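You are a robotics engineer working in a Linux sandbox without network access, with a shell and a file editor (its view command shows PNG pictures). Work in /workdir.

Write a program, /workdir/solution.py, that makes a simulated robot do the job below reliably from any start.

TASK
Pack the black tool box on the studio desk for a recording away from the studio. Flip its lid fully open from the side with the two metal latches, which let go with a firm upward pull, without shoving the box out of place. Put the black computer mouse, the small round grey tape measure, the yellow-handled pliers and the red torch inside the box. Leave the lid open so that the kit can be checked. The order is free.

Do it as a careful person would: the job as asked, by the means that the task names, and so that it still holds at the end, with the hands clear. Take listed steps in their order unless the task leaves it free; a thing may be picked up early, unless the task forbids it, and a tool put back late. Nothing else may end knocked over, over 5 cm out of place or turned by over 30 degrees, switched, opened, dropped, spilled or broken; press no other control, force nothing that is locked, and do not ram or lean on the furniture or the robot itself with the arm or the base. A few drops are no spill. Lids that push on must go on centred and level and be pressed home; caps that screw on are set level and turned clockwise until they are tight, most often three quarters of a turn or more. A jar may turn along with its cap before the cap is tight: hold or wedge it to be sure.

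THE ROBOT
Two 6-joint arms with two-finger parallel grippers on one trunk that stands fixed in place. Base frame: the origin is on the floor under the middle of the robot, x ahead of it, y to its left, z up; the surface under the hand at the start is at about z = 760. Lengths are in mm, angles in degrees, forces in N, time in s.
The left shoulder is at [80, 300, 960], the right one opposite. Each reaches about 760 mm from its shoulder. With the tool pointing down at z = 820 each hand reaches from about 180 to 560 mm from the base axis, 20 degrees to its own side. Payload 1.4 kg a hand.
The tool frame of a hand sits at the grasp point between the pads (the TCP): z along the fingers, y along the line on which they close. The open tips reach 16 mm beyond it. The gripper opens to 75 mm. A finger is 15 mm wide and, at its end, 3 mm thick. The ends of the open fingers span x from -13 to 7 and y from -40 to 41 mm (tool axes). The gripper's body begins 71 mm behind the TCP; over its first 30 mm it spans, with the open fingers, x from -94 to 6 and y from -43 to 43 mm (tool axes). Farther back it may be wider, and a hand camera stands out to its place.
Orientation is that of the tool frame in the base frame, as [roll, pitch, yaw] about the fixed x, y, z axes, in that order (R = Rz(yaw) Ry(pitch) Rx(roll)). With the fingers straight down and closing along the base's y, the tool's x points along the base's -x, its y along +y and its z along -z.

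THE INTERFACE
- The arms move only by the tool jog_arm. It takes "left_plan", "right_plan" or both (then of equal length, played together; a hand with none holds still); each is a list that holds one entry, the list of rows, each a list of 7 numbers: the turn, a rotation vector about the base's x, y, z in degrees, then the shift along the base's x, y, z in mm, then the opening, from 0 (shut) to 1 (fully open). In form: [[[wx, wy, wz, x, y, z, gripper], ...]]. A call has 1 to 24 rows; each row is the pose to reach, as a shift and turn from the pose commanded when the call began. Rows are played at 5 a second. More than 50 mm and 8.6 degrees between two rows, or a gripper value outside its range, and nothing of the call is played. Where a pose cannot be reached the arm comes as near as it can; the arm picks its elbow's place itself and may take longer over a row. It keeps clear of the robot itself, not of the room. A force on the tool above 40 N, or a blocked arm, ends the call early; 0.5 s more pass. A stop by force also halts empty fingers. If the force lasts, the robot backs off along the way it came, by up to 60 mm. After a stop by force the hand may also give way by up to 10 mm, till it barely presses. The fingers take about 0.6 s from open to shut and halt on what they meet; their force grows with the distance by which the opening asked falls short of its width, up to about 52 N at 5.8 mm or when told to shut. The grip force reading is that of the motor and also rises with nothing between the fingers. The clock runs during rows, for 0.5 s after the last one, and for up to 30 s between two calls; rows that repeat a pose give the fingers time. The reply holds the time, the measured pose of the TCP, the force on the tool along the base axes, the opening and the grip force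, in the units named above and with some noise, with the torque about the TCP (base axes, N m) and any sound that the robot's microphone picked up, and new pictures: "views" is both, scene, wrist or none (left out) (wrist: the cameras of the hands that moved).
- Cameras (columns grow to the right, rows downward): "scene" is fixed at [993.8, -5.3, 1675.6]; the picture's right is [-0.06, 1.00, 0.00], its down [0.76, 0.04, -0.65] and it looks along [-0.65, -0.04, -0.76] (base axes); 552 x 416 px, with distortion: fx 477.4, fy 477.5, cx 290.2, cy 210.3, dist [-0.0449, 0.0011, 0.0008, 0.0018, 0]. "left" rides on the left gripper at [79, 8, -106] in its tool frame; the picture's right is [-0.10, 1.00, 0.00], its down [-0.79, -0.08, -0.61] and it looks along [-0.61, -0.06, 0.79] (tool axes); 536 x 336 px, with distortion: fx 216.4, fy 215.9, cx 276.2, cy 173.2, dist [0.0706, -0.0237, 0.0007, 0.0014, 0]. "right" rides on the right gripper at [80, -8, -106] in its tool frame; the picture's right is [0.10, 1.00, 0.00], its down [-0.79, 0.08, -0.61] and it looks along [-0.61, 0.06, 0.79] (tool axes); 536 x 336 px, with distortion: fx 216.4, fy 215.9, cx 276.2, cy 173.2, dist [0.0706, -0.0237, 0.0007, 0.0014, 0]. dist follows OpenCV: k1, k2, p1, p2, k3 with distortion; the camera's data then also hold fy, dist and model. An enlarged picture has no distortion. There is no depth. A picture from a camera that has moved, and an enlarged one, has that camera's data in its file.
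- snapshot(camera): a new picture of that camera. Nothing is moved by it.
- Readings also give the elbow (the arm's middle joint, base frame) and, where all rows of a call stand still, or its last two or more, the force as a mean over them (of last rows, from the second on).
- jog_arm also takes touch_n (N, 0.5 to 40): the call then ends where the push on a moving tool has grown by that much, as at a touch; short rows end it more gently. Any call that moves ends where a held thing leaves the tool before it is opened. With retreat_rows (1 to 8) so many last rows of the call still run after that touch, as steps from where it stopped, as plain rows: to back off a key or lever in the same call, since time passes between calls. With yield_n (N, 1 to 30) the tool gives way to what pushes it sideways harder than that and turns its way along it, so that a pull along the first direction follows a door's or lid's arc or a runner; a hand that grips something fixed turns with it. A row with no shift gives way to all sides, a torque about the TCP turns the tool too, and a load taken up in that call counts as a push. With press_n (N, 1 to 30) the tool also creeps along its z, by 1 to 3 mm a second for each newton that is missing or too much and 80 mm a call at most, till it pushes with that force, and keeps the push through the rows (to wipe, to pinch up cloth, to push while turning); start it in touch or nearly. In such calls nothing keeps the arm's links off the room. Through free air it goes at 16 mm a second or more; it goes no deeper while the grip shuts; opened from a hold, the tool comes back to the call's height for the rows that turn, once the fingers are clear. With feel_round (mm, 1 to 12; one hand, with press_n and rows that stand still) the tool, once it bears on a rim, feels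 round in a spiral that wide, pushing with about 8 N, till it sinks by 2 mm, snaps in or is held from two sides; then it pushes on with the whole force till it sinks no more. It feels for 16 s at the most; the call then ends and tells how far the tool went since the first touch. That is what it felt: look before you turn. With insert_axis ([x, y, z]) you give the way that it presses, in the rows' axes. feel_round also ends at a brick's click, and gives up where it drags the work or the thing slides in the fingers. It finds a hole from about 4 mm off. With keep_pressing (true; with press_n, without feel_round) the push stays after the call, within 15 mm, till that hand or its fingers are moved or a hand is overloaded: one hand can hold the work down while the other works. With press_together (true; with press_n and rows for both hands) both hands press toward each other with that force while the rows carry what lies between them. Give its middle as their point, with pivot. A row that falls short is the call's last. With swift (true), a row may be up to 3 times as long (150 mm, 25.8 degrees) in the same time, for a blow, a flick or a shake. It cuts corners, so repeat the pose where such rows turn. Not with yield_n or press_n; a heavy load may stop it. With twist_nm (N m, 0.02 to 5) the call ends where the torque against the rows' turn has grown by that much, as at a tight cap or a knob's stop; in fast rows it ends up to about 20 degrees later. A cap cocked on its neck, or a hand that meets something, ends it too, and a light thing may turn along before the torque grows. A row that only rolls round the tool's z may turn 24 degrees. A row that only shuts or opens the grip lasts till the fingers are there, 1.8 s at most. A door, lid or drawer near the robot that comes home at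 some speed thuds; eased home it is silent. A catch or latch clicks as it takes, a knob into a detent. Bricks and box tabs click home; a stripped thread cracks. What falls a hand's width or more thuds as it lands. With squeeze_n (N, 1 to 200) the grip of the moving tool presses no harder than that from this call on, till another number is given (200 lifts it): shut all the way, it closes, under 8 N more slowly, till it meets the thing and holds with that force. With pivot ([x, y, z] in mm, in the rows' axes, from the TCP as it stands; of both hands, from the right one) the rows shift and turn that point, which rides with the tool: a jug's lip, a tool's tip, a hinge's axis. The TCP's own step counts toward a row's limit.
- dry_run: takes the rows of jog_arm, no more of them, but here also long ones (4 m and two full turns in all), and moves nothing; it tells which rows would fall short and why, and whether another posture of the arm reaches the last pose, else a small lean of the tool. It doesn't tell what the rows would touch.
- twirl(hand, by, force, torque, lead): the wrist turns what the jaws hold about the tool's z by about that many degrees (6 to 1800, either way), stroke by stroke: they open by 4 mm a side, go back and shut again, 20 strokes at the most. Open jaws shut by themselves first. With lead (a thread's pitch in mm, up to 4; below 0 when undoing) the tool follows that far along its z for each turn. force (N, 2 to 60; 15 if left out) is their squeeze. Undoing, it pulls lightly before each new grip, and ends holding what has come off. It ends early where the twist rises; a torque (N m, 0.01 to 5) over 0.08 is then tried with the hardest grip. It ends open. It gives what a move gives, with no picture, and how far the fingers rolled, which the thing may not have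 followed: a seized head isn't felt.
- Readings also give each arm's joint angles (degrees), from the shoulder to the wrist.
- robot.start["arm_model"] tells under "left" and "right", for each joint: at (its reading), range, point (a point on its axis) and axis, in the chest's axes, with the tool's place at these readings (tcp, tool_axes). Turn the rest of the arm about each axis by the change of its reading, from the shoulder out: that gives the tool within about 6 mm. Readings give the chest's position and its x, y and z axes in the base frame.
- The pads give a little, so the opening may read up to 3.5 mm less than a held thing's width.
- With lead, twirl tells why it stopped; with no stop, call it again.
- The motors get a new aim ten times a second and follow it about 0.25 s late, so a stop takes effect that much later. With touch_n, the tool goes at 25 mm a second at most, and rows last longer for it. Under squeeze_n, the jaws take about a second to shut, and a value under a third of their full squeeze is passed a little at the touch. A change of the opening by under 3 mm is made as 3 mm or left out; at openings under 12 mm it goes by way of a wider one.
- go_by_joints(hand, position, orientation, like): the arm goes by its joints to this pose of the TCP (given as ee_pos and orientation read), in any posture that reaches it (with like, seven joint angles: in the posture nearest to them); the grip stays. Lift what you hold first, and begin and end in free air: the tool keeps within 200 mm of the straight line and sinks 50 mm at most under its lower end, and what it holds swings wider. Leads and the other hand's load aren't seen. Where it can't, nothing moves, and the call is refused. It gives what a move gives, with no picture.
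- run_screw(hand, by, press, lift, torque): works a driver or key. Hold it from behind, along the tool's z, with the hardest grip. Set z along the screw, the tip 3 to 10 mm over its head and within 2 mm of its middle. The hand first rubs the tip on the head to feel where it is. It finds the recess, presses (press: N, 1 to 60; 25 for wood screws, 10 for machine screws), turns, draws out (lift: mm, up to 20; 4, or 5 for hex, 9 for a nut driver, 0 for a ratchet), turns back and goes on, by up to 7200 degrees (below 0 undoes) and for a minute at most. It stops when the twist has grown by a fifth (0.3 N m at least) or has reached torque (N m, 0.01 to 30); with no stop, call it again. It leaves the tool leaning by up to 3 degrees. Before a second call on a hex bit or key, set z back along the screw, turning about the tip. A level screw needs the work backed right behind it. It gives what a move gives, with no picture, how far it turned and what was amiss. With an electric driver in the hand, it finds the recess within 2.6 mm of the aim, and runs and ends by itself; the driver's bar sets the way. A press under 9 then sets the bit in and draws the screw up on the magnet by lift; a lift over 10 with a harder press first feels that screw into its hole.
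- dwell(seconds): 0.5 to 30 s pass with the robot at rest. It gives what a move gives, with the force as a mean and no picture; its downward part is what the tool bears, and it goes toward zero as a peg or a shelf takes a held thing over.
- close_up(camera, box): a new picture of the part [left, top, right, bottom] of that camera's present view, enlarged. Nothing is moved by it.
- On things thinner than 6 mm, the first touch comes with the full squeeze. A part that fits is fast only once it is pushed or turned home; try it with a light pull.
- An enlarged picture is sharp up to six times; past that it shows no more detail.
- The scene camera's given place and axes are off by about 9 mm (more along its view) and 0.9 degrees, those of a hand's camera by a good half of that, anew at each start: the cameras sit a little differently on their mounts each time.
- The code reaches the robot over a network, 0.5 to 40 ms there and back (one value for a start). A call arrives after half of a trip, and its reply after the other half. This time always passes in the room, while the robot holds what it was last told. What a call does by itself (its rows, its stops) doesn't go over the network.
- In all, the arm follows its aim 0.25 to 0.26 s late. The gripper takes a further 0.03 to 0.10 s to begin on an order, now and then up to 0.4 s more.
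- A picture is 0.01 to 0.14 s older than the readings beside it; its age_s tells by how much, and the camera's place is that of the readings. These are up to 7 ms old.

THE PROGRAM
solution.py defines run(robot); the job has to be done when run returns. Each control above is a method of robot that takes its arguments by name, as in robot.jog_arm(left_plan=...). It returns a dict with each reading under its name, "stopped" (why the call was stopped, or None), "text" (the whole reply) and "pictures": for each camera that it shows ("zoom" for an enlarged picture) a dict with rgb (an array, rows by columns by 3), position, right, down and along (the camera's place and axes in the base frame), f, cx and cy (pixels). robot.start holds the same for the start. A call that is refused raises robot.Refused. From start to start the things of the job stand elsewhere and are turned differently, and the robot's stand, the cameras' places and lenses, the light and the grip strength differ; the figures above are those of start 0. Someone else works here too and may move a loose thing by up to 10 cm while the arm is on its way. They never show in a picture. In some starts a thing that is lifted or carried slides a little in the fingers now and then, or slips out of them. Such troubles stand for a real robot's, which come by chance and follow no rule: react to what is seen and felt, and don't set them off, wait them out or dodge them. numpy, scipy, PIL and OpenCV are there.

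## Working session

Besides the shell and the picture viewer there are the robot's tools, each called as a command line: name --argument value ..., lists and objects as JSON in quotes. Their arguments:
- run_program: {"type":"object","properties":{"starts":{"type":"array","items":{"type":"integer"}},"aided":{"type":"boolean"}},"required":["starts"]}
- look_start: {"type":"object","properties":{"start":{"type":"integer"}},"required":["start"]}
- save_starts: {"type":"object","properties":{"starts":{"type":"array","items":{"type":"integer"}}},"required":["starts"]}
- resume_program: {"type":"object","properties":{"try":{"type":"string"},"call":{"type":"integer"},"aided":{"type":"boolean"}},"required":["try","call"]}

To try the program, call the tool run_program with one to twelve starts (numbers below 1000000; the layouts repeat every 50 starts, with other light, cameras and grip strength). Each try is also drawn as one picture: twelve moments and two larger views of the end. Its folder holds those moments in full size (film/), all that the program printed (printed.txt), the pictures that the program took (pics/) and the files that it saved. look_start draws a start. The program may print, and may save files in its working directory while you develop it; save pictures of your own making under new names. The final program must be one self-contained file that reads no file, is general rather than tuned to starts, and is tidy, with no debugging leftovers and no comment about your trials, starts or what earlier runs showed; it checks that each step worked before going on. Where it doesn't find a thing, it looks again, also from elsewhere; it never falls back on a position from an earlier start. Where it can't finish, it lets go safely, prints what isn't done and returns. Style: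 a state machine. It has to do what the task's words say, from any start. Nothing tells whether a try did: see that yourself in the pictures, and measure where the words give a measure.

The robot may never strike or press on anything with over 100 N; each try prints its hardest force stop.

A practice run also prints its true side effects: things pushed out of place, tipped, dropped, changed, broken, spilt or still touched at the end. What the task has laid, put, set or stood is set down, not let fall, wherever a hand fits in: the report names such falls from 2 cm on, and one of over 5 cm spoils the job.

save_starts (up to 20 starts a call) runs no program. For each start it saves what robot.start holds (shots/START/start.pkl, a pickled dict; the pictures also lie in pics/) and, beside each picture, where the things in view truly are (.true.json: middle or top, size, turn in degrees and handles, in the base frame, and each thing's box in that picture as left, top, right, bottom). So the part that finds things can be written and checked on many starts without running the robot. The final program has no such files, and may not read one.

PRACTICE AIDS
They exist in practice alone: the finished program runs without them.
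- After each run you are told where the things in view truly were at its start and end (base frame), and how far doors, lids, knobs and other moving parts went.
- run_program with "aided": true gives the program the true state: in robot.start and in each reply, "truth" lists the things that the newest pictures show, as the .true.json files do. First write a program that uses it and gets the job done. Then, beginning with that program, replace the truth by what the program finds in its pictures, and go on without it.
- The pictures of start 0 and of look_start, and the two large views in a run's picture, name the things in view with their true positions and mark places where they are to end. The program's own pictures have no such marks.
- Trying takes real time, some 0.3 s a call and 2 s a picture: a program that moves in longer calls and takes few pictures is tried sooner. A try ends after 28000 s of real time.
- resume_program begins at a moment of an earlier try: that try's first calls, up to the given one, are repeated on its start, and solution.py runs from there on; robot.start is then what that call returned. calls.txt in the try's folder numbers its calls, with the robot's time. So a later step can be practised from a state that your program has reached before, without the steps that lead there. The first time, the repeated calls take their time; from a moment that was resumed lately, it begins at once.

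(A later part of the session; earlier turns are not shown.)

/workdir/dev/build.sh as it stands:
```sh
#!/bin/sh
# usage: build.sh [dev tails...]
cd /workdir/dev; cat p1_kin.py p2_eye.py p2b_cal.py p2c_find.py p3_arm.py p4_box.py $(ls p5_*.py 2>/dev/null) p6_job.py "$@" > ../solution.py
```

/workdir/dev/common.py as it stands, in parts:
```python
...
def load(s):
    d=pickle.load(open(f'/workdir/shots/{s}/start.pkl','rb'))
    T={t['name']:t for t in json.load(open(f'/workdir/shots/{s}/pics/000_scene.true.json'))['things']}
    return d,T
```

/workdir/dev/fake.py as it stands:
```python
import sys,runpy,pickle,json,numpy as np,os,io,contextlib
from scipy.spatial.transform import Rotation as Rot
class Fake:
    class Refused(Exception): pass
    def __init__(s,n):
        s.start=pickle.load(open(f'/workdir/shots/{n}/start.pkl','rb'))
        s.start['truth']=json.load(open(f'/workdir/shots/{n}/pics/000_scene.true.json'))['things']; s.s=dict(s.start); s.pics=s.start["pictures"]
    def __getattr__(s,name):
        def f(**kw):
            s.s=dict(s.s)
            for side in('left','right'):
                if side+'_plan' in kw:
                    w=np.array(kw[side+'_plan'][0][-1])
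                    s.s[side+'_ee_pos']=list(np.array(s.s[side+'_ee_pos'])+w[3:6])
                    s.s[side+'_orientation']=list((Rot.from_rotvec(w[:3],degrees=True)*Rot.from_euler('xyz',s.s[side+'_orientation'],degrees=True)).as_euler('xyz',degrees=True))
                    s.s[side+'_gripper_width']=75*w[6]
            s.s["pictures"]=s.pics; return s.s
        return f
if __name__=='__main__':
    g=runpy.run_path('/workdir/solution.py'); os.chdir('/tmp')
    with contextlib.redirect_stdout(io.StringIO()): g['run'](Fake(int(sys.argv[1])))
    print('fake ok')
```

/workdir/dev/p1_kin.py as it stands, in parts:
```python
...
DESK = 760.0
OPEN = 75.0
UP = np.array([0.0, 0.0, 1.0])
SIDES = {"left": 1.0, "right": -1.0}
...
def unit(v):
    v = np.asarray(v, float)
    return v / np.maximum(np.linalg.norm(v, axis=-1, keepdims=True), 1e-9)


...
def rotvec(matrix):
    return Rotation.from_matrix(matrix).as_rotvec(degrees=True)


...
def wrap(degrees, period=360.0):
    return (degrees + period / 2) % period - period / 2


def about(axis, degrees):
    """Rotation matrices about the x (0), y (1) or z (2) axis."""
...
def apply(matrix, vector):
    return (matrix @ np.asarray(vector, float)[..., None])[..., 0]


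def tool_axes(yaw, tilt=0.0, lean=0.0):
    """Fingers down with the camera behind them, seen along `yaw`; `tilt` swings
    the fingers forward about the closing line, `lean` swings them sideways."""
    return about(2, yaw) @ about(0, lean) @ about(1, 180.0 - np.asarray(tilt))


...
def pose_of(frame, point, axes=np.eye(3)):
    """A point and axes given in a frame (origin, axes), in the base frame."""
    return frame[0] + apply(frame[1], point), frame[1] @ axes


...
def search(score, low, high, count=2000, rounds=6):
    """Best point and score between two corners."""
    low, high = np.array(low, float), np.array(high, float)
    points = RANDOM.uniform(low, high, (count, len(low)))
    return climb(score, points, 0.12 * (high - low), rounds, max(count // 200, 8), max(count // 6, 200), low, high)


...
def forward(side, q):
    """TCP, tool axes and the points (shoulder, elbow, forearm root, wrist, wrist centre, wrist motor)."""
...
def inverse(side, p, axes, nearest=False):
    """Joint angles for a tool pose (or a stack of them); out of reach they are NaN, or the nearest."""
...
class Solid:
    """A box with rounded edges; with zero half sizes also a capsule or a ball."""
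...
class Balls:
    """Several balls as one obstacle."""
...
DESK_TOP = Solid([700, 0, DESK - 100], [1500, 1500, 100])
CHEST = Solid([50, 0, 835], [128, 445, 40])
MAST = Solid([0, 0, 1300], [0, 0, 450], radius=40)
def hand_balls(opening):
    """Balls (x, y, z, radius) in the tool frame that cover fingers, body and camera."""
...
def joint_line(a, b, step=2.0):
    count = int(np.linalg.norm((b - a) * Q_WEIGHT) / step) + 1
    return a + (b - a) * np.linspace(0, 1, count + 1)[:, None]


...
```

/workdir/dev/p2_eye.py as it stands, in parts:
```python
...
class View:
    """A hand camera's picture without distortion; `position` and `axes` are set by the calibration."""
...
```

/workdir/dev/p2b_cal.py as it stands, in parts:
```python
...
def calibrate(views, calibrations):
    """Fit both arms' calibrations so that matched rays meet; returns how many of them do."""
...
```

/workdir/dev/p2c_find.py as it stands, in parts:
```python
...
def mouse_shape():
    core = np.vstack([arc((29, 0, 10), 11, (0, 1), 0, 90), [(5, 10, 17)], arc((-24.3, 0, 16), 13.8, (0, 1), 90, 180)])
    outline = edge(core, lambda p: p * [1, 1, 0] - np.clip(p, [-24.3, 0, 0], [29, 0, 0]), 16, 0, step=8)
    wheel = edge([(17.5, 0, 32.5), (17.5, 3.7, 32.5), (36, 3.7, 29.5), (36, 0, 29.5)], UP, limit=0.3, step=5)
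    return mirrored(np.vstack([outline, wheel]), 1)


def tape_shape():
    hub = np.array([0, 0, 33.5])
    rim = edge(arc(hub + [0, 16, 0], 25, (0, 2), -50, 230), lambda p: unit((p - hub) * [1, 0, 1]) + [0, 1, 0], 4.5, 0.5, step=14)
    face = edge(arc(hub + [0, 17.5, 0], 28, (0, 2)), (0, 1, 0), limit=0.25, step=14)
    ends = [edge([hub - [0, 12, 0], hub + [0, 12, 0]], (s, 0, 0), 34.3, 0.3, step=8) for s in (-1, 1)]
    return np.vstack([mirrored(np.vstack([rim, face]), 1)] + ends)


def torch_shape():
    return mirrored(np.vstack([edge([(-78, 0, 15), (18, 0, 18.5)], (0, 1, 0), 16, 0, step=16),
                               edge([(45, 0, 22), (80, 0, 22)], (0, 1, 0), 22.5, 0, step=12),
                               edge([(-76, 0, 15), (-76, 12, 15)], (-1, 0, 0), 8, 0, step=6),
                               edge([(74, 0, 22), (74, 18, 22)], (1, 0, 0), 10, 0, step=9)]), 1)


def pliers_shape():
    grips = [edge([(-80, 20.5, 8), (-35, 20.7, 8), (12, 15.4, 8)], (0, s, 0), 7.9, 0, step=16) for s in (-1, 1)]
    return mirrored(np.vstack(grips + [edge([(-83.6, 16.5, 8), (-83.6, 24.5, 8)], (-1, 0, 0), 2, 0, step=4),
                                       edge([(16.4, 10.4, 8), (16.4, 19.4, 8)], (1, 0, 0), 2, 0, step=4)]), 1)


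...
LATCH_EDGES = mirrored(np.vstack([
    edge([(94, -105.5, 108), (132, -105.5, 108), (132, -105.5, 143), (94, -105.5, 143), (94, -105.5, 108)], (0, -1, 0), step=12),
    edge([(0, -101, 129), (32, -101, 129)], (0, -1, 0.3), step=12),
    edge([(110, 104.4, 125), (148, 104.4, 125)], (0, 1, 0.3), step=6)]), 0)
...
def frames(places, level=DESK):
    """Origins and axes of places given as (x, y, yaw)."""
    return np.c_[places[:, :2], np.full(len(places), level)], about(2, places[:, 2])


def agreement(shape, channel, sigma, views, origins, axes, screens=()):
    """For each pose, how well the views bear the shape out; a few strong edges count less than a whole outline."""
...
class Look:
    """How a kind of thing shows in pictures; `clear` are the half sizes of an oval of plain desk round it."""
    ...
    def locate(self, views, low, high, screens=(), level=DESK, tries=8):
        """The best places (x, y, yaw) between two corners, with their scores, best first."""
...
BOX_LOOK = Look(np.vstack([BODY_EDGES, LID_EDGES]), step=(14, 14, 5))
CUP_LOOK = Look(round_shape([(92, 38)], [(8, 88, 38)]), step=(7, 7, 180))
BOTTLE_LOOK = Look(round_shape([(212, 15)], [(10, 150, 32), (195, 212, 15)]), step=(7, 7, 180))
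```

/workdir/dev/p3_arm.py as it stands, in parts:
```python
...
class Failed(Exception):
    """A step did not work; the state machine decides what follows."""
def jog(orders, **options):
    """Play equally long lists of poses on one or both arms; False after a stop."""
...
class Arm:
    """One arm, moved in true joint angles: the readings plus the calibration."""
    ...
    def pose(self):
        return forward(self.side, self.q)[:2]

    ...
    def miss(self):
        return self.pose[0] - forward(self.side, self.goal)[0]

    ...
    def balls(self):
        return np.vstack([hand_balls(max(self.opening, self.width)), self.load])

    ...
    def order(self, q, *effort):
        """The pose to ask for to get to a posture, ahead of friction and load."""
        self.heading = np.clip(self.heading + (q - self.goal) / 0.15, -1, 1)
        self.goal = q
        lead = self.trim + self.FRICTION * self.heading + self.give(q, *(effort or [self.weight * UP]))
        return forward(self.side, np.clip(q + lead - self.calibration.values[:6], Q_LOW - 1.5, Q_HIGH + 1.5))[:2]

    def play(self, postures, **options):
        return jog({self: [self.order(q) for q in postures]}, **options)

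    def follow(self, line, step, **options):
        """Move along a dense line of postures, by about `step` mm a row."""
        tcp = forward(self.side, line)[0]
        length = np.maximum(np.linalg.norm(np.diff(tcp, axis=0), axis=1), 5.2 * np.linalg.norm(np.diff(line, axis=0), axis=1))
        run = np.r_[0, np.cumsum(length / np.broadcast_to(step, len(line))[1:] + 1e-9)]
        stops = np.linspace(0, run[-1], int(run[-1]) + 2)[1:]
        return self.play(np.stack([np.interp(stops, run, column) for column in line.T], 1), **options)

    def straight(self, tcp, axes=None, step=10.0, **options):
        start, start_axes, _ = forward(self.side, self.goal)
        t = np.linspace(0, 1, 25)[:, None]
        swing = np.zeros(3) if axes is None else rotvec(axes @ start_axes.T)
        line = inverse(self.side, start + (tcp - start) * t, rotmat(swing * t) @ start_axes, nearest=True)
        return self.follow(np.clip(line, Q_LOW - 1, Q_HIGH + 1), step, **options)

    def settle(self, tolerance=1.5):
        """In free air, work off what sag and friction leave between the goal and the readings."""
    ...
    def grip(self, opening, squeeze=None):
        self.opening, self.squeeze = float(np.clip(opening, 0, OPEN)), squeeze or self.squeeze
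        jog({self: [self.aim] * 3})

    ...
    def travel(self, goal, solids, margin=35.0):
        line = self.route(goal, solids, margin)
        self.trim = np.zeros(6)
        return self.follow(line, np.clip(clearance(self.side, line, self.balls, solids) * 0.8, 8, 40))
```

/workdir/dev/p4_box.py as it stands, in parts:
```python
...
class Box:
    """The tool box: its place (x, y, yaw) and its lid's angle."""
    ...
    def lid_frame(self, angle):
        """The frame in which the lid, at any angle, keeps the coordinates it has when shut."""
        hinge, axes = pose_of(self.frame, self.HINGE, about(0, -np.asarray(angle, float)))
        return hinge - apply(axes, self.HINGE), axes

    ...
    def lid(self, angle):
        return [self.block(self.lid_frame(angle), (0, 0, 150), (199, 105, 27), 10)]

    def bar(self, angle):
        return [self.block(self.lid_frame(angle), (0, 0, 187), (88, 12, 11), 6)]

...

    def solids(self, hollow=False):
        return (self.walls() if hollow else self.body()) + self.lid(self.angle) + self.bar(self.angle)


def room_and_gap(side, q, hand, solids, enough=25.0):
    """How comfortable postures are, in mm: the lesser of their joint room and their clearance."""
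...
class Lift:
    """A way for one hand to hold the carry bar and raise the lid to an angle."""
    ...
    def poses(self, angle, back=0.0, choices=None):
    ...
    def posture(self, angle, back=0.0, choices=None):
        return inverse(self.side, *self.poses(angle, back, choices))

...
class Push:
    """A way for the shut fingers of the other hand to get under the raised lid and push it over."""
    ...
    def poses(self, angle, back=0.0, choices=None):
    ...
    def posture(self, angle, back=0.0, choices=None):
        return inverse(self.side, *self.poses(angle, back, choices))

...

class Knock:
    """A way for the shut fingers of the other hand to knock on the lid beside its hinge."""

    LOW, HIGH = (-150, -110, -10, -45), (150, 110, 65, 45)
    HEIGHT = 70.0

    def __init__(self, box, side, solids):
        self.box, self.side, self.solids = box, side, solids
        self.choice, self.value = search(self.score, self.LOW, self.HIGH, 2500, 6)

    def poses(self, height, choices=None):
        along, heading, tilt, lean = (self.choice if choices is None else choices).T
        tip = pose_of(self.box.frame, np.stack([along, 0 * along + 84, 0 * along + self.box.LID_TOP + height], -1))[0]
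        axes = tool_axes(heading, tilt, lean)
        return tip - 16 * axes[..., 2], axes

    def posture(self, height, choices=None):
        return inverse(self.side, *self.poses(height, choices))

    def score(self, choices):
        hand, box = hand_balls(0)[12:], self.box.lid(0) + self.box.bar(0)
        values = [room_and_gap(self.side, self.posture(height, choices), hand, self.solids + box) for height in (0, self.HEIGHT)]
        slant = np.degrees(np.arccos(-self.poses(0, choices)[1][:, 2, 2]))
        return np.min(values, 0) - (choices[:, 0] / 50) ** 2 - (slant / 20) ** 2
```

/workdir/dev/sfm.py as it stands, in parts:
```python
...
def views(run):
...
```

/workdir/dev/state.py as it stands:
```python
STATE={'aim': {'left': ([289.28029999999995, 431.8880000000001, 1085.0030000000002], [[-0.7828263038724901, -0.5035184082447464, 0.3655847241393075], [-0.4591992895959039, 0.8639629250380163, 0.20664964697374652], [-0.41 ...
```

View /workdir/start0/pics/000_scene.png

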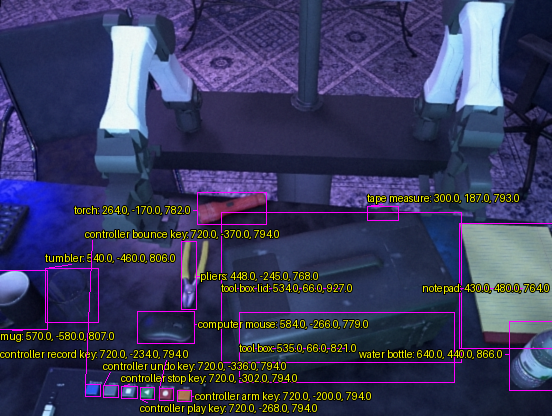

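```bash
cd /workdir
python3 - <<'E'
import re
s=open('/workdir/dev/p4_box.py').read()
s=s[:s.index('class Knock:')]
s+='''class Blow:
    """A brisk stroke of the shut fingers that jerks the latches open while the other hand pulls on the lid.

    The box is lighter than the latches' hold, so a steady pull alone mostly lifts it whole.
    """

    RUN_UP = 70.0

    def __init__(self, box, side, solids):
        self.box, self.side, self.solids = box, side, solids
        self.choice, self.value = search(self.score, self.LOW, self.HIGH, 4000, 7)

    def stroke(self, choices=None, bite=0.0):
        """The posture at the touch, the joints' change per mm of the stroke, and the wrist's give in mm per N."""
        tcp, axes = self.touch(self.choice if choices is None else choices)
        q = inverse(self.side, *pose_of(self.box.frame, tcp + bite * self.INWARD, axes))
        tcp, axes, _ = forward(self.side, np.nan_to_num(q, nan=45.0)[..., None, :] + 0.01 * np.eye(7, 6, -1))
        tips = tcp + 16 * axes[..., 2]
        levers, way = (tips[..., 1:, :] - tips[..., :1, :]) / 0.01, self.box.frame[1] @ unit(self.WAY)
        rates = apply(np.linalg.pinv(np.swapaxes(levers[..., :3, :], -1, -2)), way)
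        give = ((np.degrees(levers[..., 3:, :]) @ way) ** 2 / Arm.STIFFNESS[3:]).sum(-1) / 1000
        return q, np.concatenate([rates, 0 * rates], -1), give

    def score(self, choices):
        q, rates, give = self.stroke(choices)
        hand, box = hand_balls(0), self.box.solids()
        values = [room_and_gap(self.side, q + s * rates, hand[18:], box, 15) for s in (-self.RUN_UP, 0)]
        values += [room_and_gap(self.side, q + s * rates, hand, self.solids, 15) for s in (-self.RUN_UP, 0, self.CARRY)]
        return np.min(values, 0) - self.strain(choices) - give - 10 * np.maximum(np.linalg.norm(rates, axis=-1) - 0.3, 0)


class Flick(Blow):
    """Upward, under the lip between the two latches."""

    LOW, HIGH = (-20, -70, -15, -180), (20, 70, 45, 180)
    WAY, INWARD, CARRY = (0, 0.15, 1), np.array([0.0, 1.0, 0.0]), 120.0
    LEVELS = ((80,), (80, 120), (80, 170, 110), (80, 200, 110), (80, 200, 110), (80, 200, 110))
    TIP = np.array([(x + t * widen, s * (3 + 6 * t), 16 - 30 * t)
                    for x, widen in ((-8, -18), (-1, -8), (6, 2)) for s in (-1, 1) for t in np.linspace(0, 0.6, 19)])

    def hook(self, choices):
        """Tool axes, the spot of the fingertips that meets the lip, and how steeply they slope off it there."""
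        axes = tool_axes(90 + choices[..., 1], 90 - choices[..., 2]) @ about(2, choices[..., 3])
        x, y, z = np.moveaxis(self.TIP @ np.swapaxes(axes, -1, -2), -1, 0)
        depth = y.max(-1, keepdims=True) - y
        low, top, high = ((z - 8 * np.maximum(depth - d, 0)).max(-1) for d in (2.5, 4.5, 5.5))
        return axes, np.stack([x[..., ::19].mean(-1), y.max(-1), top], -1), np.degrees(np.arctan2(high - low, 3))

    def touch(self, choices):
        axes, spot, _ = self.hook(choices)
        return np.multiply.outer(choices[..., 0], (1, 0, 0)) + (0, -99, 128) - spot, axes

    def strain(self, choices):
        return (choices[:, 0] / 8) ** 2 + 0.4 * np.maximum(self.hook(choices)[2] - 15, 0)


class Knock(Blow):
    """Level, on the wall under the hinge: for latches that face away, out of the arms' reach."""

    LOW, HIGH = (-120, -60, -10, -180), (120, 60, 60, 180)
    WAY, INWARD, CARRY = (0, -1, 0), np.zeros(3), 40.0
    LEVELS = ((45, -70), (60, -70), (78, -70), (78, 0, -70), (78, 40, -70), (78, 78, -70))

    def touch(self, choices):
        axes = tool_axes(choices[..., 1] - 90, 90 - choices[..., 2]) @ about(2, choices[..., 3])
        return np.multiply.outer(choices[..., 0], (1, 0, 0)) + (0, 104, 112) - 16 * axes[..., 2], axes

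    def strain(self, choices):
        return 6 + (choices[:, 0] / 30) ** 2 + (choices[:, 1] / 25) ** 2 + ((choices[:, 2] - 10) / 15) ** 2
'''
open('/workdir/dev/p4_box.py','w').write(s)
E
cat > dev/p5_things.py <<'E'


# -------------------------------------------------------------- the things

class Kind:
    """A kind of thing: its look, the score that shows it is there, its bulk and how it is gripped."""

    def __init__(self, name, look, sure, balls, width, along, tips, lean, weight):
        self.name, self.look, self.sure, self.balls = name, look, sure, np.array(balls, float)
        self.width, self.along, self.tips, self.lean, self.weight = width, along, tips, lean, weight


KINDS = [Kind("mouse", Look(mouse_shape(), clear=(78, 54)), 0.5,
              [(x, y, 18, 19) for x in (-37, -12, 12, 37) for y in (-12, 12)], 63, (-8, 5), (3, 5), 6, 1.0),
         Kind("tape measure", Look(tape_shape(), clear=(58, 40)), 0.44,
              [(19 * np.cos(a), 0, 33.5 + 17.5 * np.sin(a), 16.5) for a in np.arange(8) * np.pi / 4], 32, (-4, 4), (16, 30), 12, 1.5),
         Kind("torch", Look(torch_shape(), "red"), 0.5,
              [(x, 0, 15 + (x + 70) / 30, 15) for x in (-68, -45, -22, 0, 22)] + [(45, 0, 22, 22), (64, 0, 22, 22)], 31, (-25, 10), (2, 6), 25, 1.7),
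         Kind("pliers", Look(pliers_shape(), "yellow"), 0.63,
              [(x, y, 8, 8) for x in (-78, -50, -22, 6) for y in (-20, 20)] + [(x, 0, 8, 8) for x in (35, 58, 80)], 46, (-10, 15), (1, 2), 3, 2.0)]
REGION = (170, -560), (720, 440)


class Thing:
    """A thing of the kit and where it is thought to be."""

    def __init__(self, kind):
        self.kind, self.place, self.packed = kind, None, False

    @property
    def frame(self):
        return np.append(self.place[:2], DESK), about(2, self.place[2])

    def solids(self):
        return [Balls(pose_of(self.frame, self.kind.balls[:, :3])[0], self.kind.balls[:, 3] + 2)]
E
cat > dev/p6_job.py <<'E'


# ----------------------------------------------------------------- the job

SURVEY = np.array([[-25, 30, 70, 75, 40, 75], [-40, 10, 95, 65, 35, 110], [-35, -5, 110, 80, 35, 100],
                   [50, 20, 70, 80, -5, 60], [30, 30, 35, 80, 30, 100], [40, -40, 115, 65, 10, 40],
                   [-20, -40, 95, 75, 20, -75], [45, 5, 105, 45, -35, -95], [55, 10, 95, 60, -40, -110],
                   [30, 30, 65, 75, -30, -65]], float)
PARK = np.array([-30, -10, 90, 75, 0, 0], float)
FIXED = [DESK_TOP, CHEST, MAST]
UNSEEN = Solid([700, 0, DESK], [520, 900, 215])
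LID_WEIGHT = 6.0


def own(side, q):
    """A posture of the right arm, mirrored for the left one."""
    return q * np.array([-SIDES[side], 1, 1, 1, -SIDES[side], -SIDES[side]])


class Job:
    """The state machine: each state is a method that returns the name of the next one."""

    def __init__(self, robot):
        self.robot = robot
        self.arms = {side: Arm(robot, side) for side in SIDES}
        self.arms["right"].other, self.arms["left"].other = self.arms.values()
        self.things = [Thing(kind) for kind in KINDS]
        self.views, self.bystanders, self.box = [], [], None

    # -- helpers

    def room(self, but=None):
        """What stands still, without the box."""
        return FIXED + self.bystanders + [solid for thing in self.things if thing is not but and thing.place is not None
                                          for solid in thing.solids()]

    def around(self, arm):
        """Everything that an arm keeps clear of on its way."""
        return self.room() + self.box.solids() + arm.other.solids()

    def go(self, arm, q, margin=35.0):
        if not arm.travel(q, self.around(arm), margin):
            raise Failed("the %s arm met something on its way" % arm.side)

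    def park(self, arm):
        self.go(arm, own(arm.side, PARK))

    # -- looking round

    def survey(self):
        high = FIXED + [UNSEEN]
        for arm in self.arms.values():
            self.views.append(View(arm.side, self.robot.start))
            tcp = arm.pose[0]
            arm.straight(np.append(tcp[:2], max(tcp[2], DESK + 235)), step=30)
            arm.travel(own(arm.side, PARK), high)
        for arm in self.arms.values():
            for q in SURVEY:
                arm.travel(own(arm.side, q), high + arm.other.solids(), 20)
                self.views.append(arm.look())
            arm.travel(own(arm.side, PARK), high + arm.other.solids(), 20)
        matches = calibrate(self.views, {side: arm.calibration for side, arm in self.arms.items()})
        for arm in self.arms.values():
            arm.goal = arm.goal + arm.calibration.values[:6]
        place, score = BOX_LOOK.locate(self.views, (330, -250), (760, 350), tries=3)[0]
        both = place + np.array([[0, 0, 0], [0, 0, 180]])
        self.box = Box(both[agreement(LATCH_EDGES, "grey", 0.6, self.views, *frames(both)).argmax()])
        note("matches", matches, "box", self.box.place, round(score, 2))  #D
        for look, height, radius in ((CUP_LOOK, 95, 45), (BOTTLE_LOOK, 215, 36)):
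            for place, score in look.locate(self.views, (200, -700), (800, 700), self.box.solids()):
                if score > 0.38:
                    self.bystanders.append(Solid([*place[:2], DESK], (0, 0, height - 0.6 * radius), radius=radius))
                    note("bystander", height, place[:2], round(score, 2))  #D
        for thing in self.things:
            thing.place, score = thing.kind.look.locate(self.views, *REGION, self.box.solids())[0]
            note(thing.kind.name, thing.place, round(score, 2))  #D
        return "unlatch"

    # -- the lid

    def take_bar(self, lift):
        arm = self.arms[lift.side]
        arm.opening = 45.0
        self.go(arm, lift.posture(0, 30))
        arm.settle()
        arm.look()  #D
        arm.straight(*lift.poses(0), step=6)
        arm.grip(0, 200)
        if not 14 < arm.width < 30:
            raise Failed("the carry bar is not in the hand")
        across = self.box.frame[1][:, 1]
        self.box.place[:2] += (arm.miss @ across) * across[:2]
        note("bar", arm.side, arm.width, "miss", arm.miss @ self.box.frame[1])  #D
        return arm

    def leave_bar(self, arm, lift, angle):
        arm.grip(45)
        arm.weight, arm.trim = 0.0, np.zeros(6)
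        arm.straight(*lift.poses(angle, 30))

    def hang(self, arm, tcp, axes):
        """Pull the bar straight up till it rises; True if that is the lid alone."""
        rise = arm.pose[0][2] - tcp[2]
        for arm.weight in (11, 11, 14, 16, 17.5, 19, 20.5, 22, 23.5, 25):
            held = inverse(arm.side, tcp + min(rise, 25) * UP, axes, nearest=True)
            arm.trim += 0.5 * (held - arm.q) * (rise < 25)
            arm.play([held] * 2)
            rise = arm.pose[0][2] - tcp[2]
            note("  pull", arm.weight, "rise", round(rise), level=2)  #D
            if arm.width < 14:
                raise Failed("the carry bar slipped out")
            if rise > 24 or rise > 7 and arm.weight > 15:
                return rise > 24
        return False

    def set_back(self, arm, tcp, axes):
        """Lower the bar to where it was taken, which draws the box back to its place."""
        arm.weight, arm.trim = 2.0, np.zeros(6)
        rest = inverse(arm.side, tcp + 5 * UP, axes, nearest=True)
        arm.follow(joint_line(arm.goal, rest), 6)
        for _ in range(8):
            if np.linalg.norm(arm.miss[:2]) < 4:
                break
            arm.trim = np.clip(arm.trim + 0.6 * (rest - arm.q), -8, 8)
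            arm.play([rest] * 2)
        arm.trim = np.zeros(6)
        arm.play([arm.q] * 2)

    def follow_bar(self, arm, place, tcp, axes):
        """Update the box's place from the hand that holds its bar."""
        now, turned = arm.pose
        self.box.place = place + np.append((now - tcp)[:2], rotvec(turned @ axes.T)[2])

    def plan_unlatch(self):
        plans = []
        for side, arm in self.arms.items():
            lift = Lift(self.box, side, 20, self.room())
            if lift.value > -15:
                solids = self.room() + arm.solids(lift.posture(0))
                plans += [(lift, style(self.box, arm.other.side, solids)) for style in (Flick, Knock)]
        if not plans:
            raise Failed("the carry bar is out of reach")
        return max(plans, key=lambda plan: min(plan[0].value, 5) + min(plan[1].value, 5) + 0.1 * (plan[0].value + plan[1].value))

    def unlatch(self):
        lift, blow = self.plan_unlatch()
        note("lift", lift.side, lift.choice, round(lift.value), type(blow).__name__, blow.choice, round(blow.value), "give", blow.stroke()[2], "rates", 100 * blow.stroke()[1][:3])  #D
        helper = self.arms[blow.side]
        helper.opening = 0.0
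        q, rates, _ = blow.stroke(bite=-15)
        self.go(helper, q - (blow.RUN_UP - 10) * rates, 25)
        helper.look()  #D
        arm = self.take_bar(lift)
        place, held = self.box.place.copy(), arm.pose
        free = self.hang(arm, *held)
        watch(self, "hung", arm.weight)  #D
        for level, rows in enumerate(blow.LEVELS):
            if free:
                break
            self.follow_bar(arm, place, *held)
            q, rates, _ = blow.stroke(bite=2 * (level % 3))
            ready = q - blow.RUN_UP * rates
            helper.follow(joint_line(helper.goal, ready), 12)
            helper.settle()
            helper.play([q + s * rates for s in rows], swift=True)
            watch(self, "blow", rows, "rise", round(arm.pose[0][2] - held[0][2]))  #D
            free = arm.pose[0][2] - held[0][2] > 30
            q, rates, _ = blow.stroke(bite=-25)
            helper.follow(joint_line(helper.goal, q - (blow.RUN_UP - 10) * rates), 25)
            if not free:
                self.set_back(arm, *held)
                free = self.hang(arm, *held)
                watch(self, "hung", arm.weight)  #D
        self.set_back(arm, *held)
        self.follow_bar(arm, place, *held)
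        self.leave_bar(arm, lift, 0)
        watch(self, "set back", self.box.place - place)  #D
        if not free:
            raise Failed("the latches hold")
        self.park(helper)
        return "open_lid"

    def plan_lid(self):
        room = self.room()
        plans = [(Lift(self.box, side, 103, room + arm.other.solids(own(arm.other.side, PARK))), None) for side, arm in self.arms.items()]
        for gap in (20, 14, 9):
            if max(lift.value for lift, _ in plans) > 6:
                break
            for side, arm in self.arms.items():
                lift = Lift(self.box, side, gap, room)
                if lift.value > -10:
                    holder = arm.solids(lift.posture(0)) + arm.solids(lift.posture(gap))
                    push = Push(self.box, arm.other.side, gap, room, holder)
                    lift.value = min(lift.value, push.value + 6)
                    plans.append((lift, push))
        return max(plans, key=lambda plan: plan[0].value)

    def open_lid(self):
        lift, push = self.plan_lid()
        note("lift", lift.side, lift.angle, lift.choice, round(lift.value), push and (push.choice, round(push.value)))  #D
        helper = self.arms[lift.side].other
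        self.park(helper)
        if push:
            self.park(helper.other)
            helper.opening = 0.0
            self.go(helper, push.posture(push.first, 70))
            helper.settle()
        arm = self.take_bar(lift)
        arm.squeeze = 16
        angles = np.linspace(min(6, lift.angle), lift.angle, int(lift.angle / 3.5))
        jog({arm: [arm.order(lift.posture(angle), self.box.lid_load(angle)) for angle in angles]})
        watch(self, "lifted", arm.width, arm.miss @ self.box.frame[1])  #D
        if push:
            helper.straight(*push.poses(push.first), step=10)
            helper.weight = LID_WEIGHT / 3
            helper.play(push.posture(np.linspace(push.first, push.gap, 4)))
            watch(self, "under", helper.miss @ self.box.frame[1])  #D
        self.leave_bar(arm, lift, lift.angle)
        self.box.angle = lift.angle if push else Box.WIDE_OPEN
        self.park(arm)
        watch(self, "left")  #D
        if push:
            helper.play(push.posture(np.arange(push.gap, push.LAST, 2.5)))
            watch(self, "pushed", helper.miss @ self.box.frame[1])  #D
            helper.weight, helper.opening = 0.0, OPEN
            helper.straight(*push.poses(push.LAST, 50))
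            helper.look()  #D
            self.box.angle = Box.WIDE_OPEN
            self.park(helper)
        return "done"


def run(robot):
    job, state = Job(robot), "survey"
    job, state = resumed(job, state)  #D
    while state != "done":
        checkpoint(job, state)  #D
        state = getattr(job, state)()
E
python3 - <<'E'
s=open('/workdir/dev/p4_box.py').read()
s=s.replace('''    def solids(self, hollow=False):''','''    def lid_load(self, angle):
        """The force at the bar that carries the lid."""
        return 6.0 * np.cos(np.radians(angle + 16)) * self.lid_frame(angle / 2 + 10)[1][:, 2]

    def solids(self, hollow=False):''')
open('/workdir/dev/p4_box.py','w').write(s)
E
cat > dev/tail_log.py <<'E'


# ---- dev only
import pickle, time, traceback, io, base64, zlib
np.set_printoptions(precision=1, suppress=True, linewidth=220)
VERBOSE = 1
class Logged:
    def __init__(s, r): s.r = r; s.start = r.start; s.Refused = r.Refused; s.log = []; s.T = {t['name']: t for t in r.start.get('truth', [])}; s.n = 0; s.watch = False; s.marks = []; s.ck = []; s.aided = 'truth' in r.start; s.T0 = dict(s.T)
    def __getattr__(s, name):
        def f(**kw):
            if s.watch and name == 'jog_arm': kw = dict(kw, views='scene')
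            r = getattr(s.r, name)(**kw); s.n += 1
            s.log.append((name, kw, {k: ({c: p for c, p in v.items() if c != 'scene'} if k == 'pictures' else v) for k, v in dict(r).items()}))
            s.T.update({t['name']: t for t in r.get('truth', [])})
            if r.get('stopped'): print('  call', s.n, 'STOP', r['stopped'])
            for l in r.get('text', '').split('\n'):
                if 'sound' in l or 'hear' in l: print('  call', s.n, l)
            return r
        return f
    def save(s): pickle.dump((dict(s.start), s.log), open('log.pkl', 'wb')); pickle.dump(s.ck, open('ckpt.pkl', 'wb'))
def note(*a, level=1):
    if level <= VERBOSE: print(*[round(float(x), 2) if isinstance(x, (float, np.floating)) or isinstance(x, np.ndarray) and x.ndim == 0 else x for x in a])
def watch(job, *a):
    R = job.robot
    if not R.aided: return note(R.n, *a)
    R.snapshot(camera='scene'); L, T, T0 = R.T['tool box lid'], R.T['tool box'], R.T0['tool box']
    note(R.n, *a, '| lid', L['now'], 'z', int(L['pivot'][2]) - 884, int(L['handles'][0][2]) - 890, 'box', ((np.array(T['centre']) - T0['centre']) @ job.box.frame[1])[:2], T['yaw'] - T0['yaw'])
def _named(name): return globals()[name]
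class _P(pickle.Pickler):
    def persistent_id(s, o):
        if isinstance(o, Logged): return 'robot'
        if isinstance(o, Kind): return 'kind:' + o.name
        if isinstance(o, View): return 'view'
        if isinstance(o, dict) and 'left_ee_pos' in o: return 'reply'
        if isinstance(o, type) and globals().get(o.__name__) is o and o.__module__ == Job.__module__: return 'class:' + o.__name__
def checkpoint(job, state):
    f = io.BytesIO(); _P(f, 2).dump((job, state, job.robot.T0)); job.robot.ck.append((job.robot.n, state, f.getvalue())); job.robot.save()
    note('==', job.robot.n, state, 't', round(job.arms['left'].reply.get('t', 0)))
def resumed(job, state):
    if 'STATE' not in globals(): return job, state
    R = job.robot
    class U(pickle.Unpickler):
        def persistent_load(s, p): return R if p == 'robot' else R.start if p == 'reply' else None if p == 'view' else globals()[p[6:]] if p.startswith('class:') else [k for k in ALL_KINDS if k.name == p[5:]][0]
    old, state, R.T0 = U(io.BytesIO(zlib.decompress(base64.b85decode(STATE)))).load(); R.n = CALL; R.T = {**R.T0, **R.T}
    for side, arm in old.arms.items(): arm.__dict__ = {**job.arms[side].__dict__, **arm.__dict__}
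    for a, b in zip(old.things, job.things): a.__dict__ = {**b.__dict__, **a.__dict__}
    old.__dict__ = {**job.__dict__, **old.__dict__}; old.views = []
    return old, globals().get('BEGIN', state)
ALL_KINDS = [v for v in globals().values() if isinstance(v, Kind)] + KINDS
_run = run
def run(robot):
    robot = Logged(robot)
    try: _run(robot)
    except Exception: traceback.print_exc()
    finally: robot.save()
E
cat > dev/mkck.py <<'E'
# usage: mkck.py RUN [INDEX] -> dev/state.py ; prints the call to resume from
import sys,pickle,zlib,base64
ck=pickle.load(open('/workdir/runs/'+sys.argv[1]+'/ckpt.pkl','rb'))
if len(sys.argv)<3: print([(i,n,s) for i,(n,s,b) in enumerate(ck)]); sys.exit()
n,s,b=ck[int(sys.argv[2])]
open('/workdir/dev/state.py','w').write('\nSTATE=%r\nCALL=%d\n'%(base64.b85encode(zlib.compress(b)).decode(),n)); print('resume',sys.argv[1],'call',n,s)
E
cat > dev/off.py <<'E'
# offline planning with the truth:  from off import *;  job=mkjob(layout)
import sys,os,json,pickle,time
for f in ('p1_kin.py','p2_eye.py','p2b_cal.py','p2c_find.py','p3_arm.py','p4_box.py','p5_things.py','p6_job.py','tail_log.py'): exec(open('/workdir/dev/'+f).read())
sys.path.insert(0,'/workdir/dev')
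from fake import Fake
def allT(s):
    A={}
    for c in ['left','right','scene']:
        for t in json.load(open(f'/workdir/shots/{s%50}/pics/000_{c}.true.json'))['things']: A[t['name']]=t
    return A
TN={'mouse':('computer mouse',90),'tape measure':('tape measure',0),'torch':('torch',0),'pliers':('pliers',0)}
def mkjob(n):
    T=allT(n); R=Logged(Fake(n)); R.aided=False; job=Job(R); job.box=Box([*T['tool box']['centre'][:2],T['tool box']['yaw']])
    for t in job.things: a,b=TN[t.kind.name]; t.place=np.array([*T[a]['centre'][:2],T[a]['yaw']+b],float)
    c=np.array([*T['tumbler']['centre'][:2],DESK])
    job.bystanders=[Solid(c,(0,0,68),radius=45),Solid(c+[30,-120,0],(0,0,68),radius=45),Solid(c+[100,900,0],(0,0,193),radius=36)]
    for s,a in job.arms.items(): a.play([own(s,PARK)])
    return job
def typ(job):
    y=wrap(job.box.place[2]); return 'A' if -135<y<-45 else 'B' if 45<y<135 else 'C'
E
cat > dev/t30.py <<'E'
from off import *
for n in map(int,sys.argv[1:]):
    job=mkjob(n); t=time.time(); l,b=job.plan_unlatch(); l2,p=job.plan_lid()
    print(n,typ(job),l.side[0],l.choice.round(),round(l.value),type(b).__name__,b.choice.round(),round(b.value),'give %.1f'%b.stroke()[2],'rate %.2f'%np.linalg.norm(b.stroke()[1]),'slope %.0f'%b.hook(b.choice)[2] if isinstance(b,Flick) else '','|',l2.side[0],l2.angle,round(l2.value),p and round(p.value),'%.0fs'%(time.time()-t),flush=True)
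E
cd dev; export OMP_NUM_THREADS=1 OPENBLAS_NUM_THREADS=1; (python3 t30.py $(seq 0 24) > /tmp/a.txt 2>&1 & python3 t30.py $(seq 25 49) > /tmp/b.txt 2>&1; wait); cat /tmp/a.txt /tmp/b.txt
```

```text
0 A l [-1. 39.  6. 25. -2.] 14 Flick [  1. -24.  13. -99.] 10 give 1.5 rate 0.13 slope 24 | l 20 14 22 6s
1 A l [  1.  -9.  17.  45. -18.] 8 Flick [ -3.  -5.   4. -89.] 13 give 1.2 rate 0.13 slope 15 | l 20 10 22 9s
2 A l [ 0. -7.  8. 32.  1.] 15 Flick [  5.  30.  29. -71.] -11 give 3.0 rate 0.12 slope 40 | l 20 15 21 8s
3 B l [-1. -1. -4. -1.  0.] 18 Knock [ -3.  10.   9. -54.] 9 give 0.1 rate 0.25  | l 103 16 None 4s
4 A r [ 0. 36.  6. 23.  2.] 14 Flick [ -0. -24.  34.  75.] 1 give 3.1 rate 0.19 slope 43 | l 20 16 22 9s
5 B l [-1. -0. -3. -1. -0.] 18 Knock [-12.  21.  13. -62.] 8 give 0.2 rate 0.22  | l 103 16 None 4s
6 A r [ 1. 42. 13. 40. 10.] 10 Flick [ 0.  0. 26. 91.] 6 give 2.4 rate 0.20 slope 32 | l 20 15 22 9s
7 B l [ -0. -20. -17.  -8.   2.] 16 Knock [  0.   3.  10. -97.] 9 give 0.1 rate 0.28  | l 103 15 None 4s
8 A l [  1. -12.  10.  39.  -9.] 13 Flick [  5.  -9.  13. -93.] 10 give 1.6 rate 0.14 slope 22 | l 20 12 22 9s
9 A l [ 0. -8. 15. 41. -5.] 13 Flick [ -1.  -2.   3. 101.] 11 give 4.0 rate 0.11 slope 15 | l 20 13 21 4s
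10 B l [ -0. -21. -23.  -8.   3.] 15 Knock [-1. -4. 10. 83.] 9 give 0.3 rate 0.30  | l 103 12 None 4s
11 A r [ 1. 39.  4. 19.  2.] 14 Flick [ -1. -11.  27.  80.] 3 give 3.3 rate 0.20 slope 36 | l 20 15 20 8s
12 A l [-1. 36.  8. 27. -2.] 14 Flick [  2.  -6.  21. -92.] 8 give 2.2 rate 0.13 slope 28 | l 20 14 22 8s
13 B l [ -1.  -5. -21.  -8.  -0.] 16 Knock [  1.   3.  10. -88.] 9 give 0.1 rate 0.30  | l 103 14 None 4s
14 A l [-0. 31. 20. 48. -7.] 7 Flick [  5.  32.   3. -86.] 10 give 4.6 rate 0.12 slope 14 | l 20 7 21 8s
15 B l [ -1.  -3. -12.  -3.   2.] 17 Knock [  0.   3.   9. -65.] 9 give 0.0 rate 0.25  | l 103 15 None 4s
16 A l [  0. -14.  12.  36.  -2.] 14 Flick [  -3.  -22.   19. -101.] 7 give 3.0 rate 0.14 slope 28 | l 20 14 22 8s
17 A l [-0. 28. 16. 45. -6.] 11 Flick [ -0.  -5.   4. -91.] 14 give 1.5 rate 0.11 slope 15 | l 20 10 21 4s
18 A l [-1. 33.  7. 26. -1.] 14 Flick [ -1.  15.  21. -83.] 6 give 3.1 rate 0.13 slope 28 | l 20 14 22 9s
19 B l [ -1.  -6. -11.  -5.  -0.] 18 Knock [ -3.   4.   8. -52.] 9 give 0.0 rate 0.22  | l 103 16 None 4s
20 B l [ -0.  -5. -17.  -6.   2.] 17 Knock [  0.   2.   8. -10.] 9 give 0.2 rate 0.30  | l 103 14 None 4s
21 B l [ -1. -15. -29. -11.   1.] 15 Knock [ -1.   5.  10. -90.] 9 give 0.1 rate 0.30  | l 103 13 None 4s
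22 C r [ 0. 33. -7. -2.  2.] 16 Flick [ -0.   7.   2. -74.] 14 give 0.6 rate 0.14 slope 14 | r 103 16 None 3s
23 B l [ -1.  -3. -11.  -4.   0.] 18 Knock [ -1.   5.   8. -62.] 9 give 0.1 rate 0.29  | l 103 16 None 4s
24 B l [ -1. -10. -17.  -8.   0.] 17 Knock [  0.   2.   8. -43.] 9 give 0.1 rate 0.30  | l 103 15 None 4s
25 A l [-1. 24. 11. 38. -2.] 13 Flick [ -1.   5.  17. -87.] 9 give 1.8 rate 0.13 slope 26 | l 20 14 22 9s
26 A l [  1. -14.   8.  26.   0.] 16 Flick [  1.  22.  17. 101.] 5 give 5.4 rate 0.11 slope 27 | l 20 16 21 6s
27 A l [ 1. -6. 12. 42. -1.] 13 Flick [  2.  37.   9. -75.] 8 give 3.0 rate 0.11 slope 24 | l 20 13 20 7s
28 B l [ -0.  -4. -33. -12.   3.] 14 Knock [  1.   2.   8. -31.] 9 give 0.1 rate 0.30  | l 103 11 None 4s
29 A l [ 1. -7. 16. 44. -1.] 12 Flick [ -0.   0.   3. -88.] 14 give 1.3 rate 0.12 slope 15 | l 20 12 21 9s
30 C l [-1. 24. -6. -3. -1.] 17 Flick [ 2. -6.  3. 84.] 14 give 0.7 rate 0.14 slope 12 | l 103 16 None 4s
31 A l [  1. -11.   9.  35.  -2.] 14 Flick [  5.   5.  14. -87.] 9 give 1.8 rate 0.12 slope 24 | l 20 14 22 7s
32 B l [ -1. -12. -13.  -4.   0.] 17 Knock [ -0.   3.  10. -77.] 9 give 0.1 rate 0.27  | l 103 15 None 4s
33 B l [-0. -4. -3. -1. -1.] 18 Knock [ -0.   2.   9. -57.] 9 give 0.1 rate 0.27  | l 103 17 None 4s
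34 B l [-0. -5. -8. -1. -0.] 18 Knock [ -0.   4.  10. -67.] 9 give 0.1 rate 0.30  | l 103 16 None 4s
Traceback (most recent call last):
  File "/workdir/dev/t30.py", line 3, in <module>
    job=mkjob(n); t=time.time(); l,b=job.plan_unlatch(); l2,p=job.plan_lid()
                                     ~~~~~~~~~~~~~~~~^^
  File "<string>", line 142, in plan_unlatch
off.Failed: the carry bar is out of reach
```

```bash
cd /workdir/dev; sed -i 's/lift = Lift(self.box, side, 20, self.room())/lift = Lift(self.box, side, 4, self.room())/' p6_job.py; export OMP_NUM_THREADS=1 OPENBLAS_NUM_THREADS=1; (python3 t30.py 2 4 6 11 14 18 26 35 36 37 > /tmp/a.txt 2>&1 & python3 t30.py $(seq 38 49) > /tmp/b.txt 2>&1; wait); cat /tmp/a.txt /tmp/b.txt; python3 -c "
from off import *
for n in (35,28,14,1,29): print(n, mkjob(n).box.place)"
```

```text
2 A r [ 0. 44. 18. 24. 10.] 12 Flick [ -16.  -28.   22. -107.] 0 give 3.9 rate 0.19 slope 33 | l 20 15 21 9s
4 A r [ 1. 24.  4. 10.  2.] 17 Flick [  1. -28.  31.  71.] 1 give 3.5 rate 0.19 slope 41 | l 20 15 21 8s
6 A r [ 1. 39. 13. 20.  7.] 14 Flick [ 0.  1. 26. 90.] 6 give 2.4 rate 0.20 slope 32 | l 20 15 21 8s
11 A r [ 0. 27.  4. 10.  2.] 17 Flick [  2.   6.  26. -88.] 4 give 4.4 rate 0.19 slope 32 | l 20 15 21 8s
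14 A l [  0. -15.  18.  24.  -2.] 15 Flick [  5.  32.   3. -83.] 10 give 4.6 rate 0.12 slope 13 | l 20 7 22 7s
18 A l [-0. 16.  6. 12. -0.] 17 Flick [  1.  14.  21. -83.] 7 give 3.1 rate 0.13 slope 28 | l 20 14 22 7s
26 A l [ 0. -5.  2.  6.  1.] 18 Flick [ -2.  23.  17. 101.] 5 give 5.4 rate 0.11 slope 27 | l 20 16 21 5s
35 A l [-0. 32. 25. 31.  2.] 12 Flick [ 14.  37.  -1. -94.] 7 give 5.4 rate 0.10 slope 14 | l 14 9 13 5s
36 A l [  1. -17.  14.  20.  -2.] 16 Flick [ 1. -2.  4. 91.] 11 give 4.0 rate 0.12 slope 15 | l 20 10 21 7s
37 B l [ 1. 22. -6. -2.  0.] 17 Knock [  0.   6.  10. -99.] 9 give 0.1 rate 0.30  | l 103 17 None 3s
38 B l [-0. -8. -9. -6.  1.] 18 Knock [ -0.   2.  10. -63.] 9 give 0.1 rate 0.27  | l 103 16 None 4s
39 B l [ -0. -12. -27. -23.  -0.] 14 Knock [  1.   2.   9. -44.] 9 give 0.2 rate 0.30  | l 103 13 None 4s
40 A l [  0. -13.   4.  10.   0.] 17 Flick [  2.  -6.  18. -92.] 9 give 1.9 rate 0.14 slope 26 | l 20 15 22 8s
41 B l [ 0. 22. -8. -4. -1.] 17 Knock [ -0.  -5.  10. 103.] 9 give 0.2 rate 0.31  | l 103 16 None 4s
42 B l [ -0.  -3. -12.  -8.   0.] 17 Knock [-1. -3.  8. 77.] 9 give 0.2 rate 0.24  | l 103 15 None 4s
43 A r [ 1. 33. 11. 16.  1.] 15 Flick [-0. -9. 28. 77.] 3 give 2.6 rate 0.21 slope 37 | l 20 16 21 7s
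44 C l [-1. 12. -3. -2. -1.] 18 Flick [  1. -12.   6.  78.] 13 give 1.5 rate 0.14 slope 16 | l 103 16 None 3s
45 A l [  1. -12.   5.  10.   1.] 17 Flick [  1.  -6.  18. -92.] 9 give 1.9 rate 0.14 slope 26 | l 20 15 22 7s
46 B l [-1. -4. -5. -2.  1.] 18 Knock [  0.   2.   9. -33.] 9 give 0.2 rate 0.30  | l 103 17 None 4s
47 A l [ 0. -9.  6. 12. -1.] 17 Flick [ -1.  13.  20. -83.] 8 give 2.4 rate 0.14 slope 27 | l 20 15 22 7s
48 B l [ -0.   4. -17. -13.  -1.] 17 Knock [ -4.   8.   5. -50.] 9 give 0.0 rate 0.22  | l 103 15 None 4s
49 B l [ -0. -14.  -9.  -6.   1.] 17 Knock [ -0.   4.  10. -93.] 9 give 0.1 rate 0.30  | l 103 16 None 4s
35 [630.  76. -87.]
28 [648.  78.  80.]
14 [582.  35. -92.]
1 [560.  10. -90.]
29 [564.  72. -92.]
```

```bash
cd /workdir/dev; cat > t31.py <<'E'
from off import *
Arm.width=property(lambda s: max(s.reply[s.side+'_gripper_width'],21))
for n in map(int,sys.argv[1:]):
    job=mkjob(n); os.chdir('/tmp')
    h=Job.hang; c=[0]
    def hang(s,*a): h(s,*a); c[0]+=1; return c[0]>2
    Job.hang=hang
    print(job.unlatch()); print(job.open_lid(), job.robot.n); Job.hang=h
E
export OMP_NUM_THREADS=1 OPENBLAS_NUM_THREADS=1; python3 t31.py 16 15 2>&1 | tail -40; ./build.sh tail_log.py
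```

```text
lift left [  0.6 -12.7   7.1  12.7   0.3] 17 Flick [  3.   22.8  15.9 100.1] 5 give 5.35 rates [ -1.4 -12.6   1.3]
bar left 21 miss [0.3 0.2 1.3]
14 hung 11
16 blow (80,) rise 53
22 set back [ 2.7 -6.3 -0. ]
open_lid
lift left 20 [  0.8 -14.3  10.7  36.4  -2.8] 14 (array([  9.5,   5.3,  -0.3,   1.2,  -6.8,  22.3, -89.8]), 22)
bar left 21 miss [ 0.2  0.5 -3.9]
37 lifted 21 [ 1.5 15.4 25.7]
39 under [-1.7  2.  13.4]
42 left
44 pushed [ 1.1 -1.7 15.6]
done 48
lift left [ -0.4  -8.7 -11.2  -7.4  -1.1] 17 Knock [ -1.5   2.3   9.  -66.1] 9 give 0.05 rates [-10.1  11.4 -20.3]
bar left 21 miss [-1.7  0.1  1.4]
14 hung 11
20 blow (45, -70) rise 52
26 set back [ 3.2 -5.9 -0. ]
open_lid
lift left 103 [  0.3   3.3 -17.6  16.9   1.5] 15 None
bar left 21 miss [ 1.7 -0.7 -4.3]
40 lifted 21 [ 1.5  0.4 -6.2]
44 left
done 44
```

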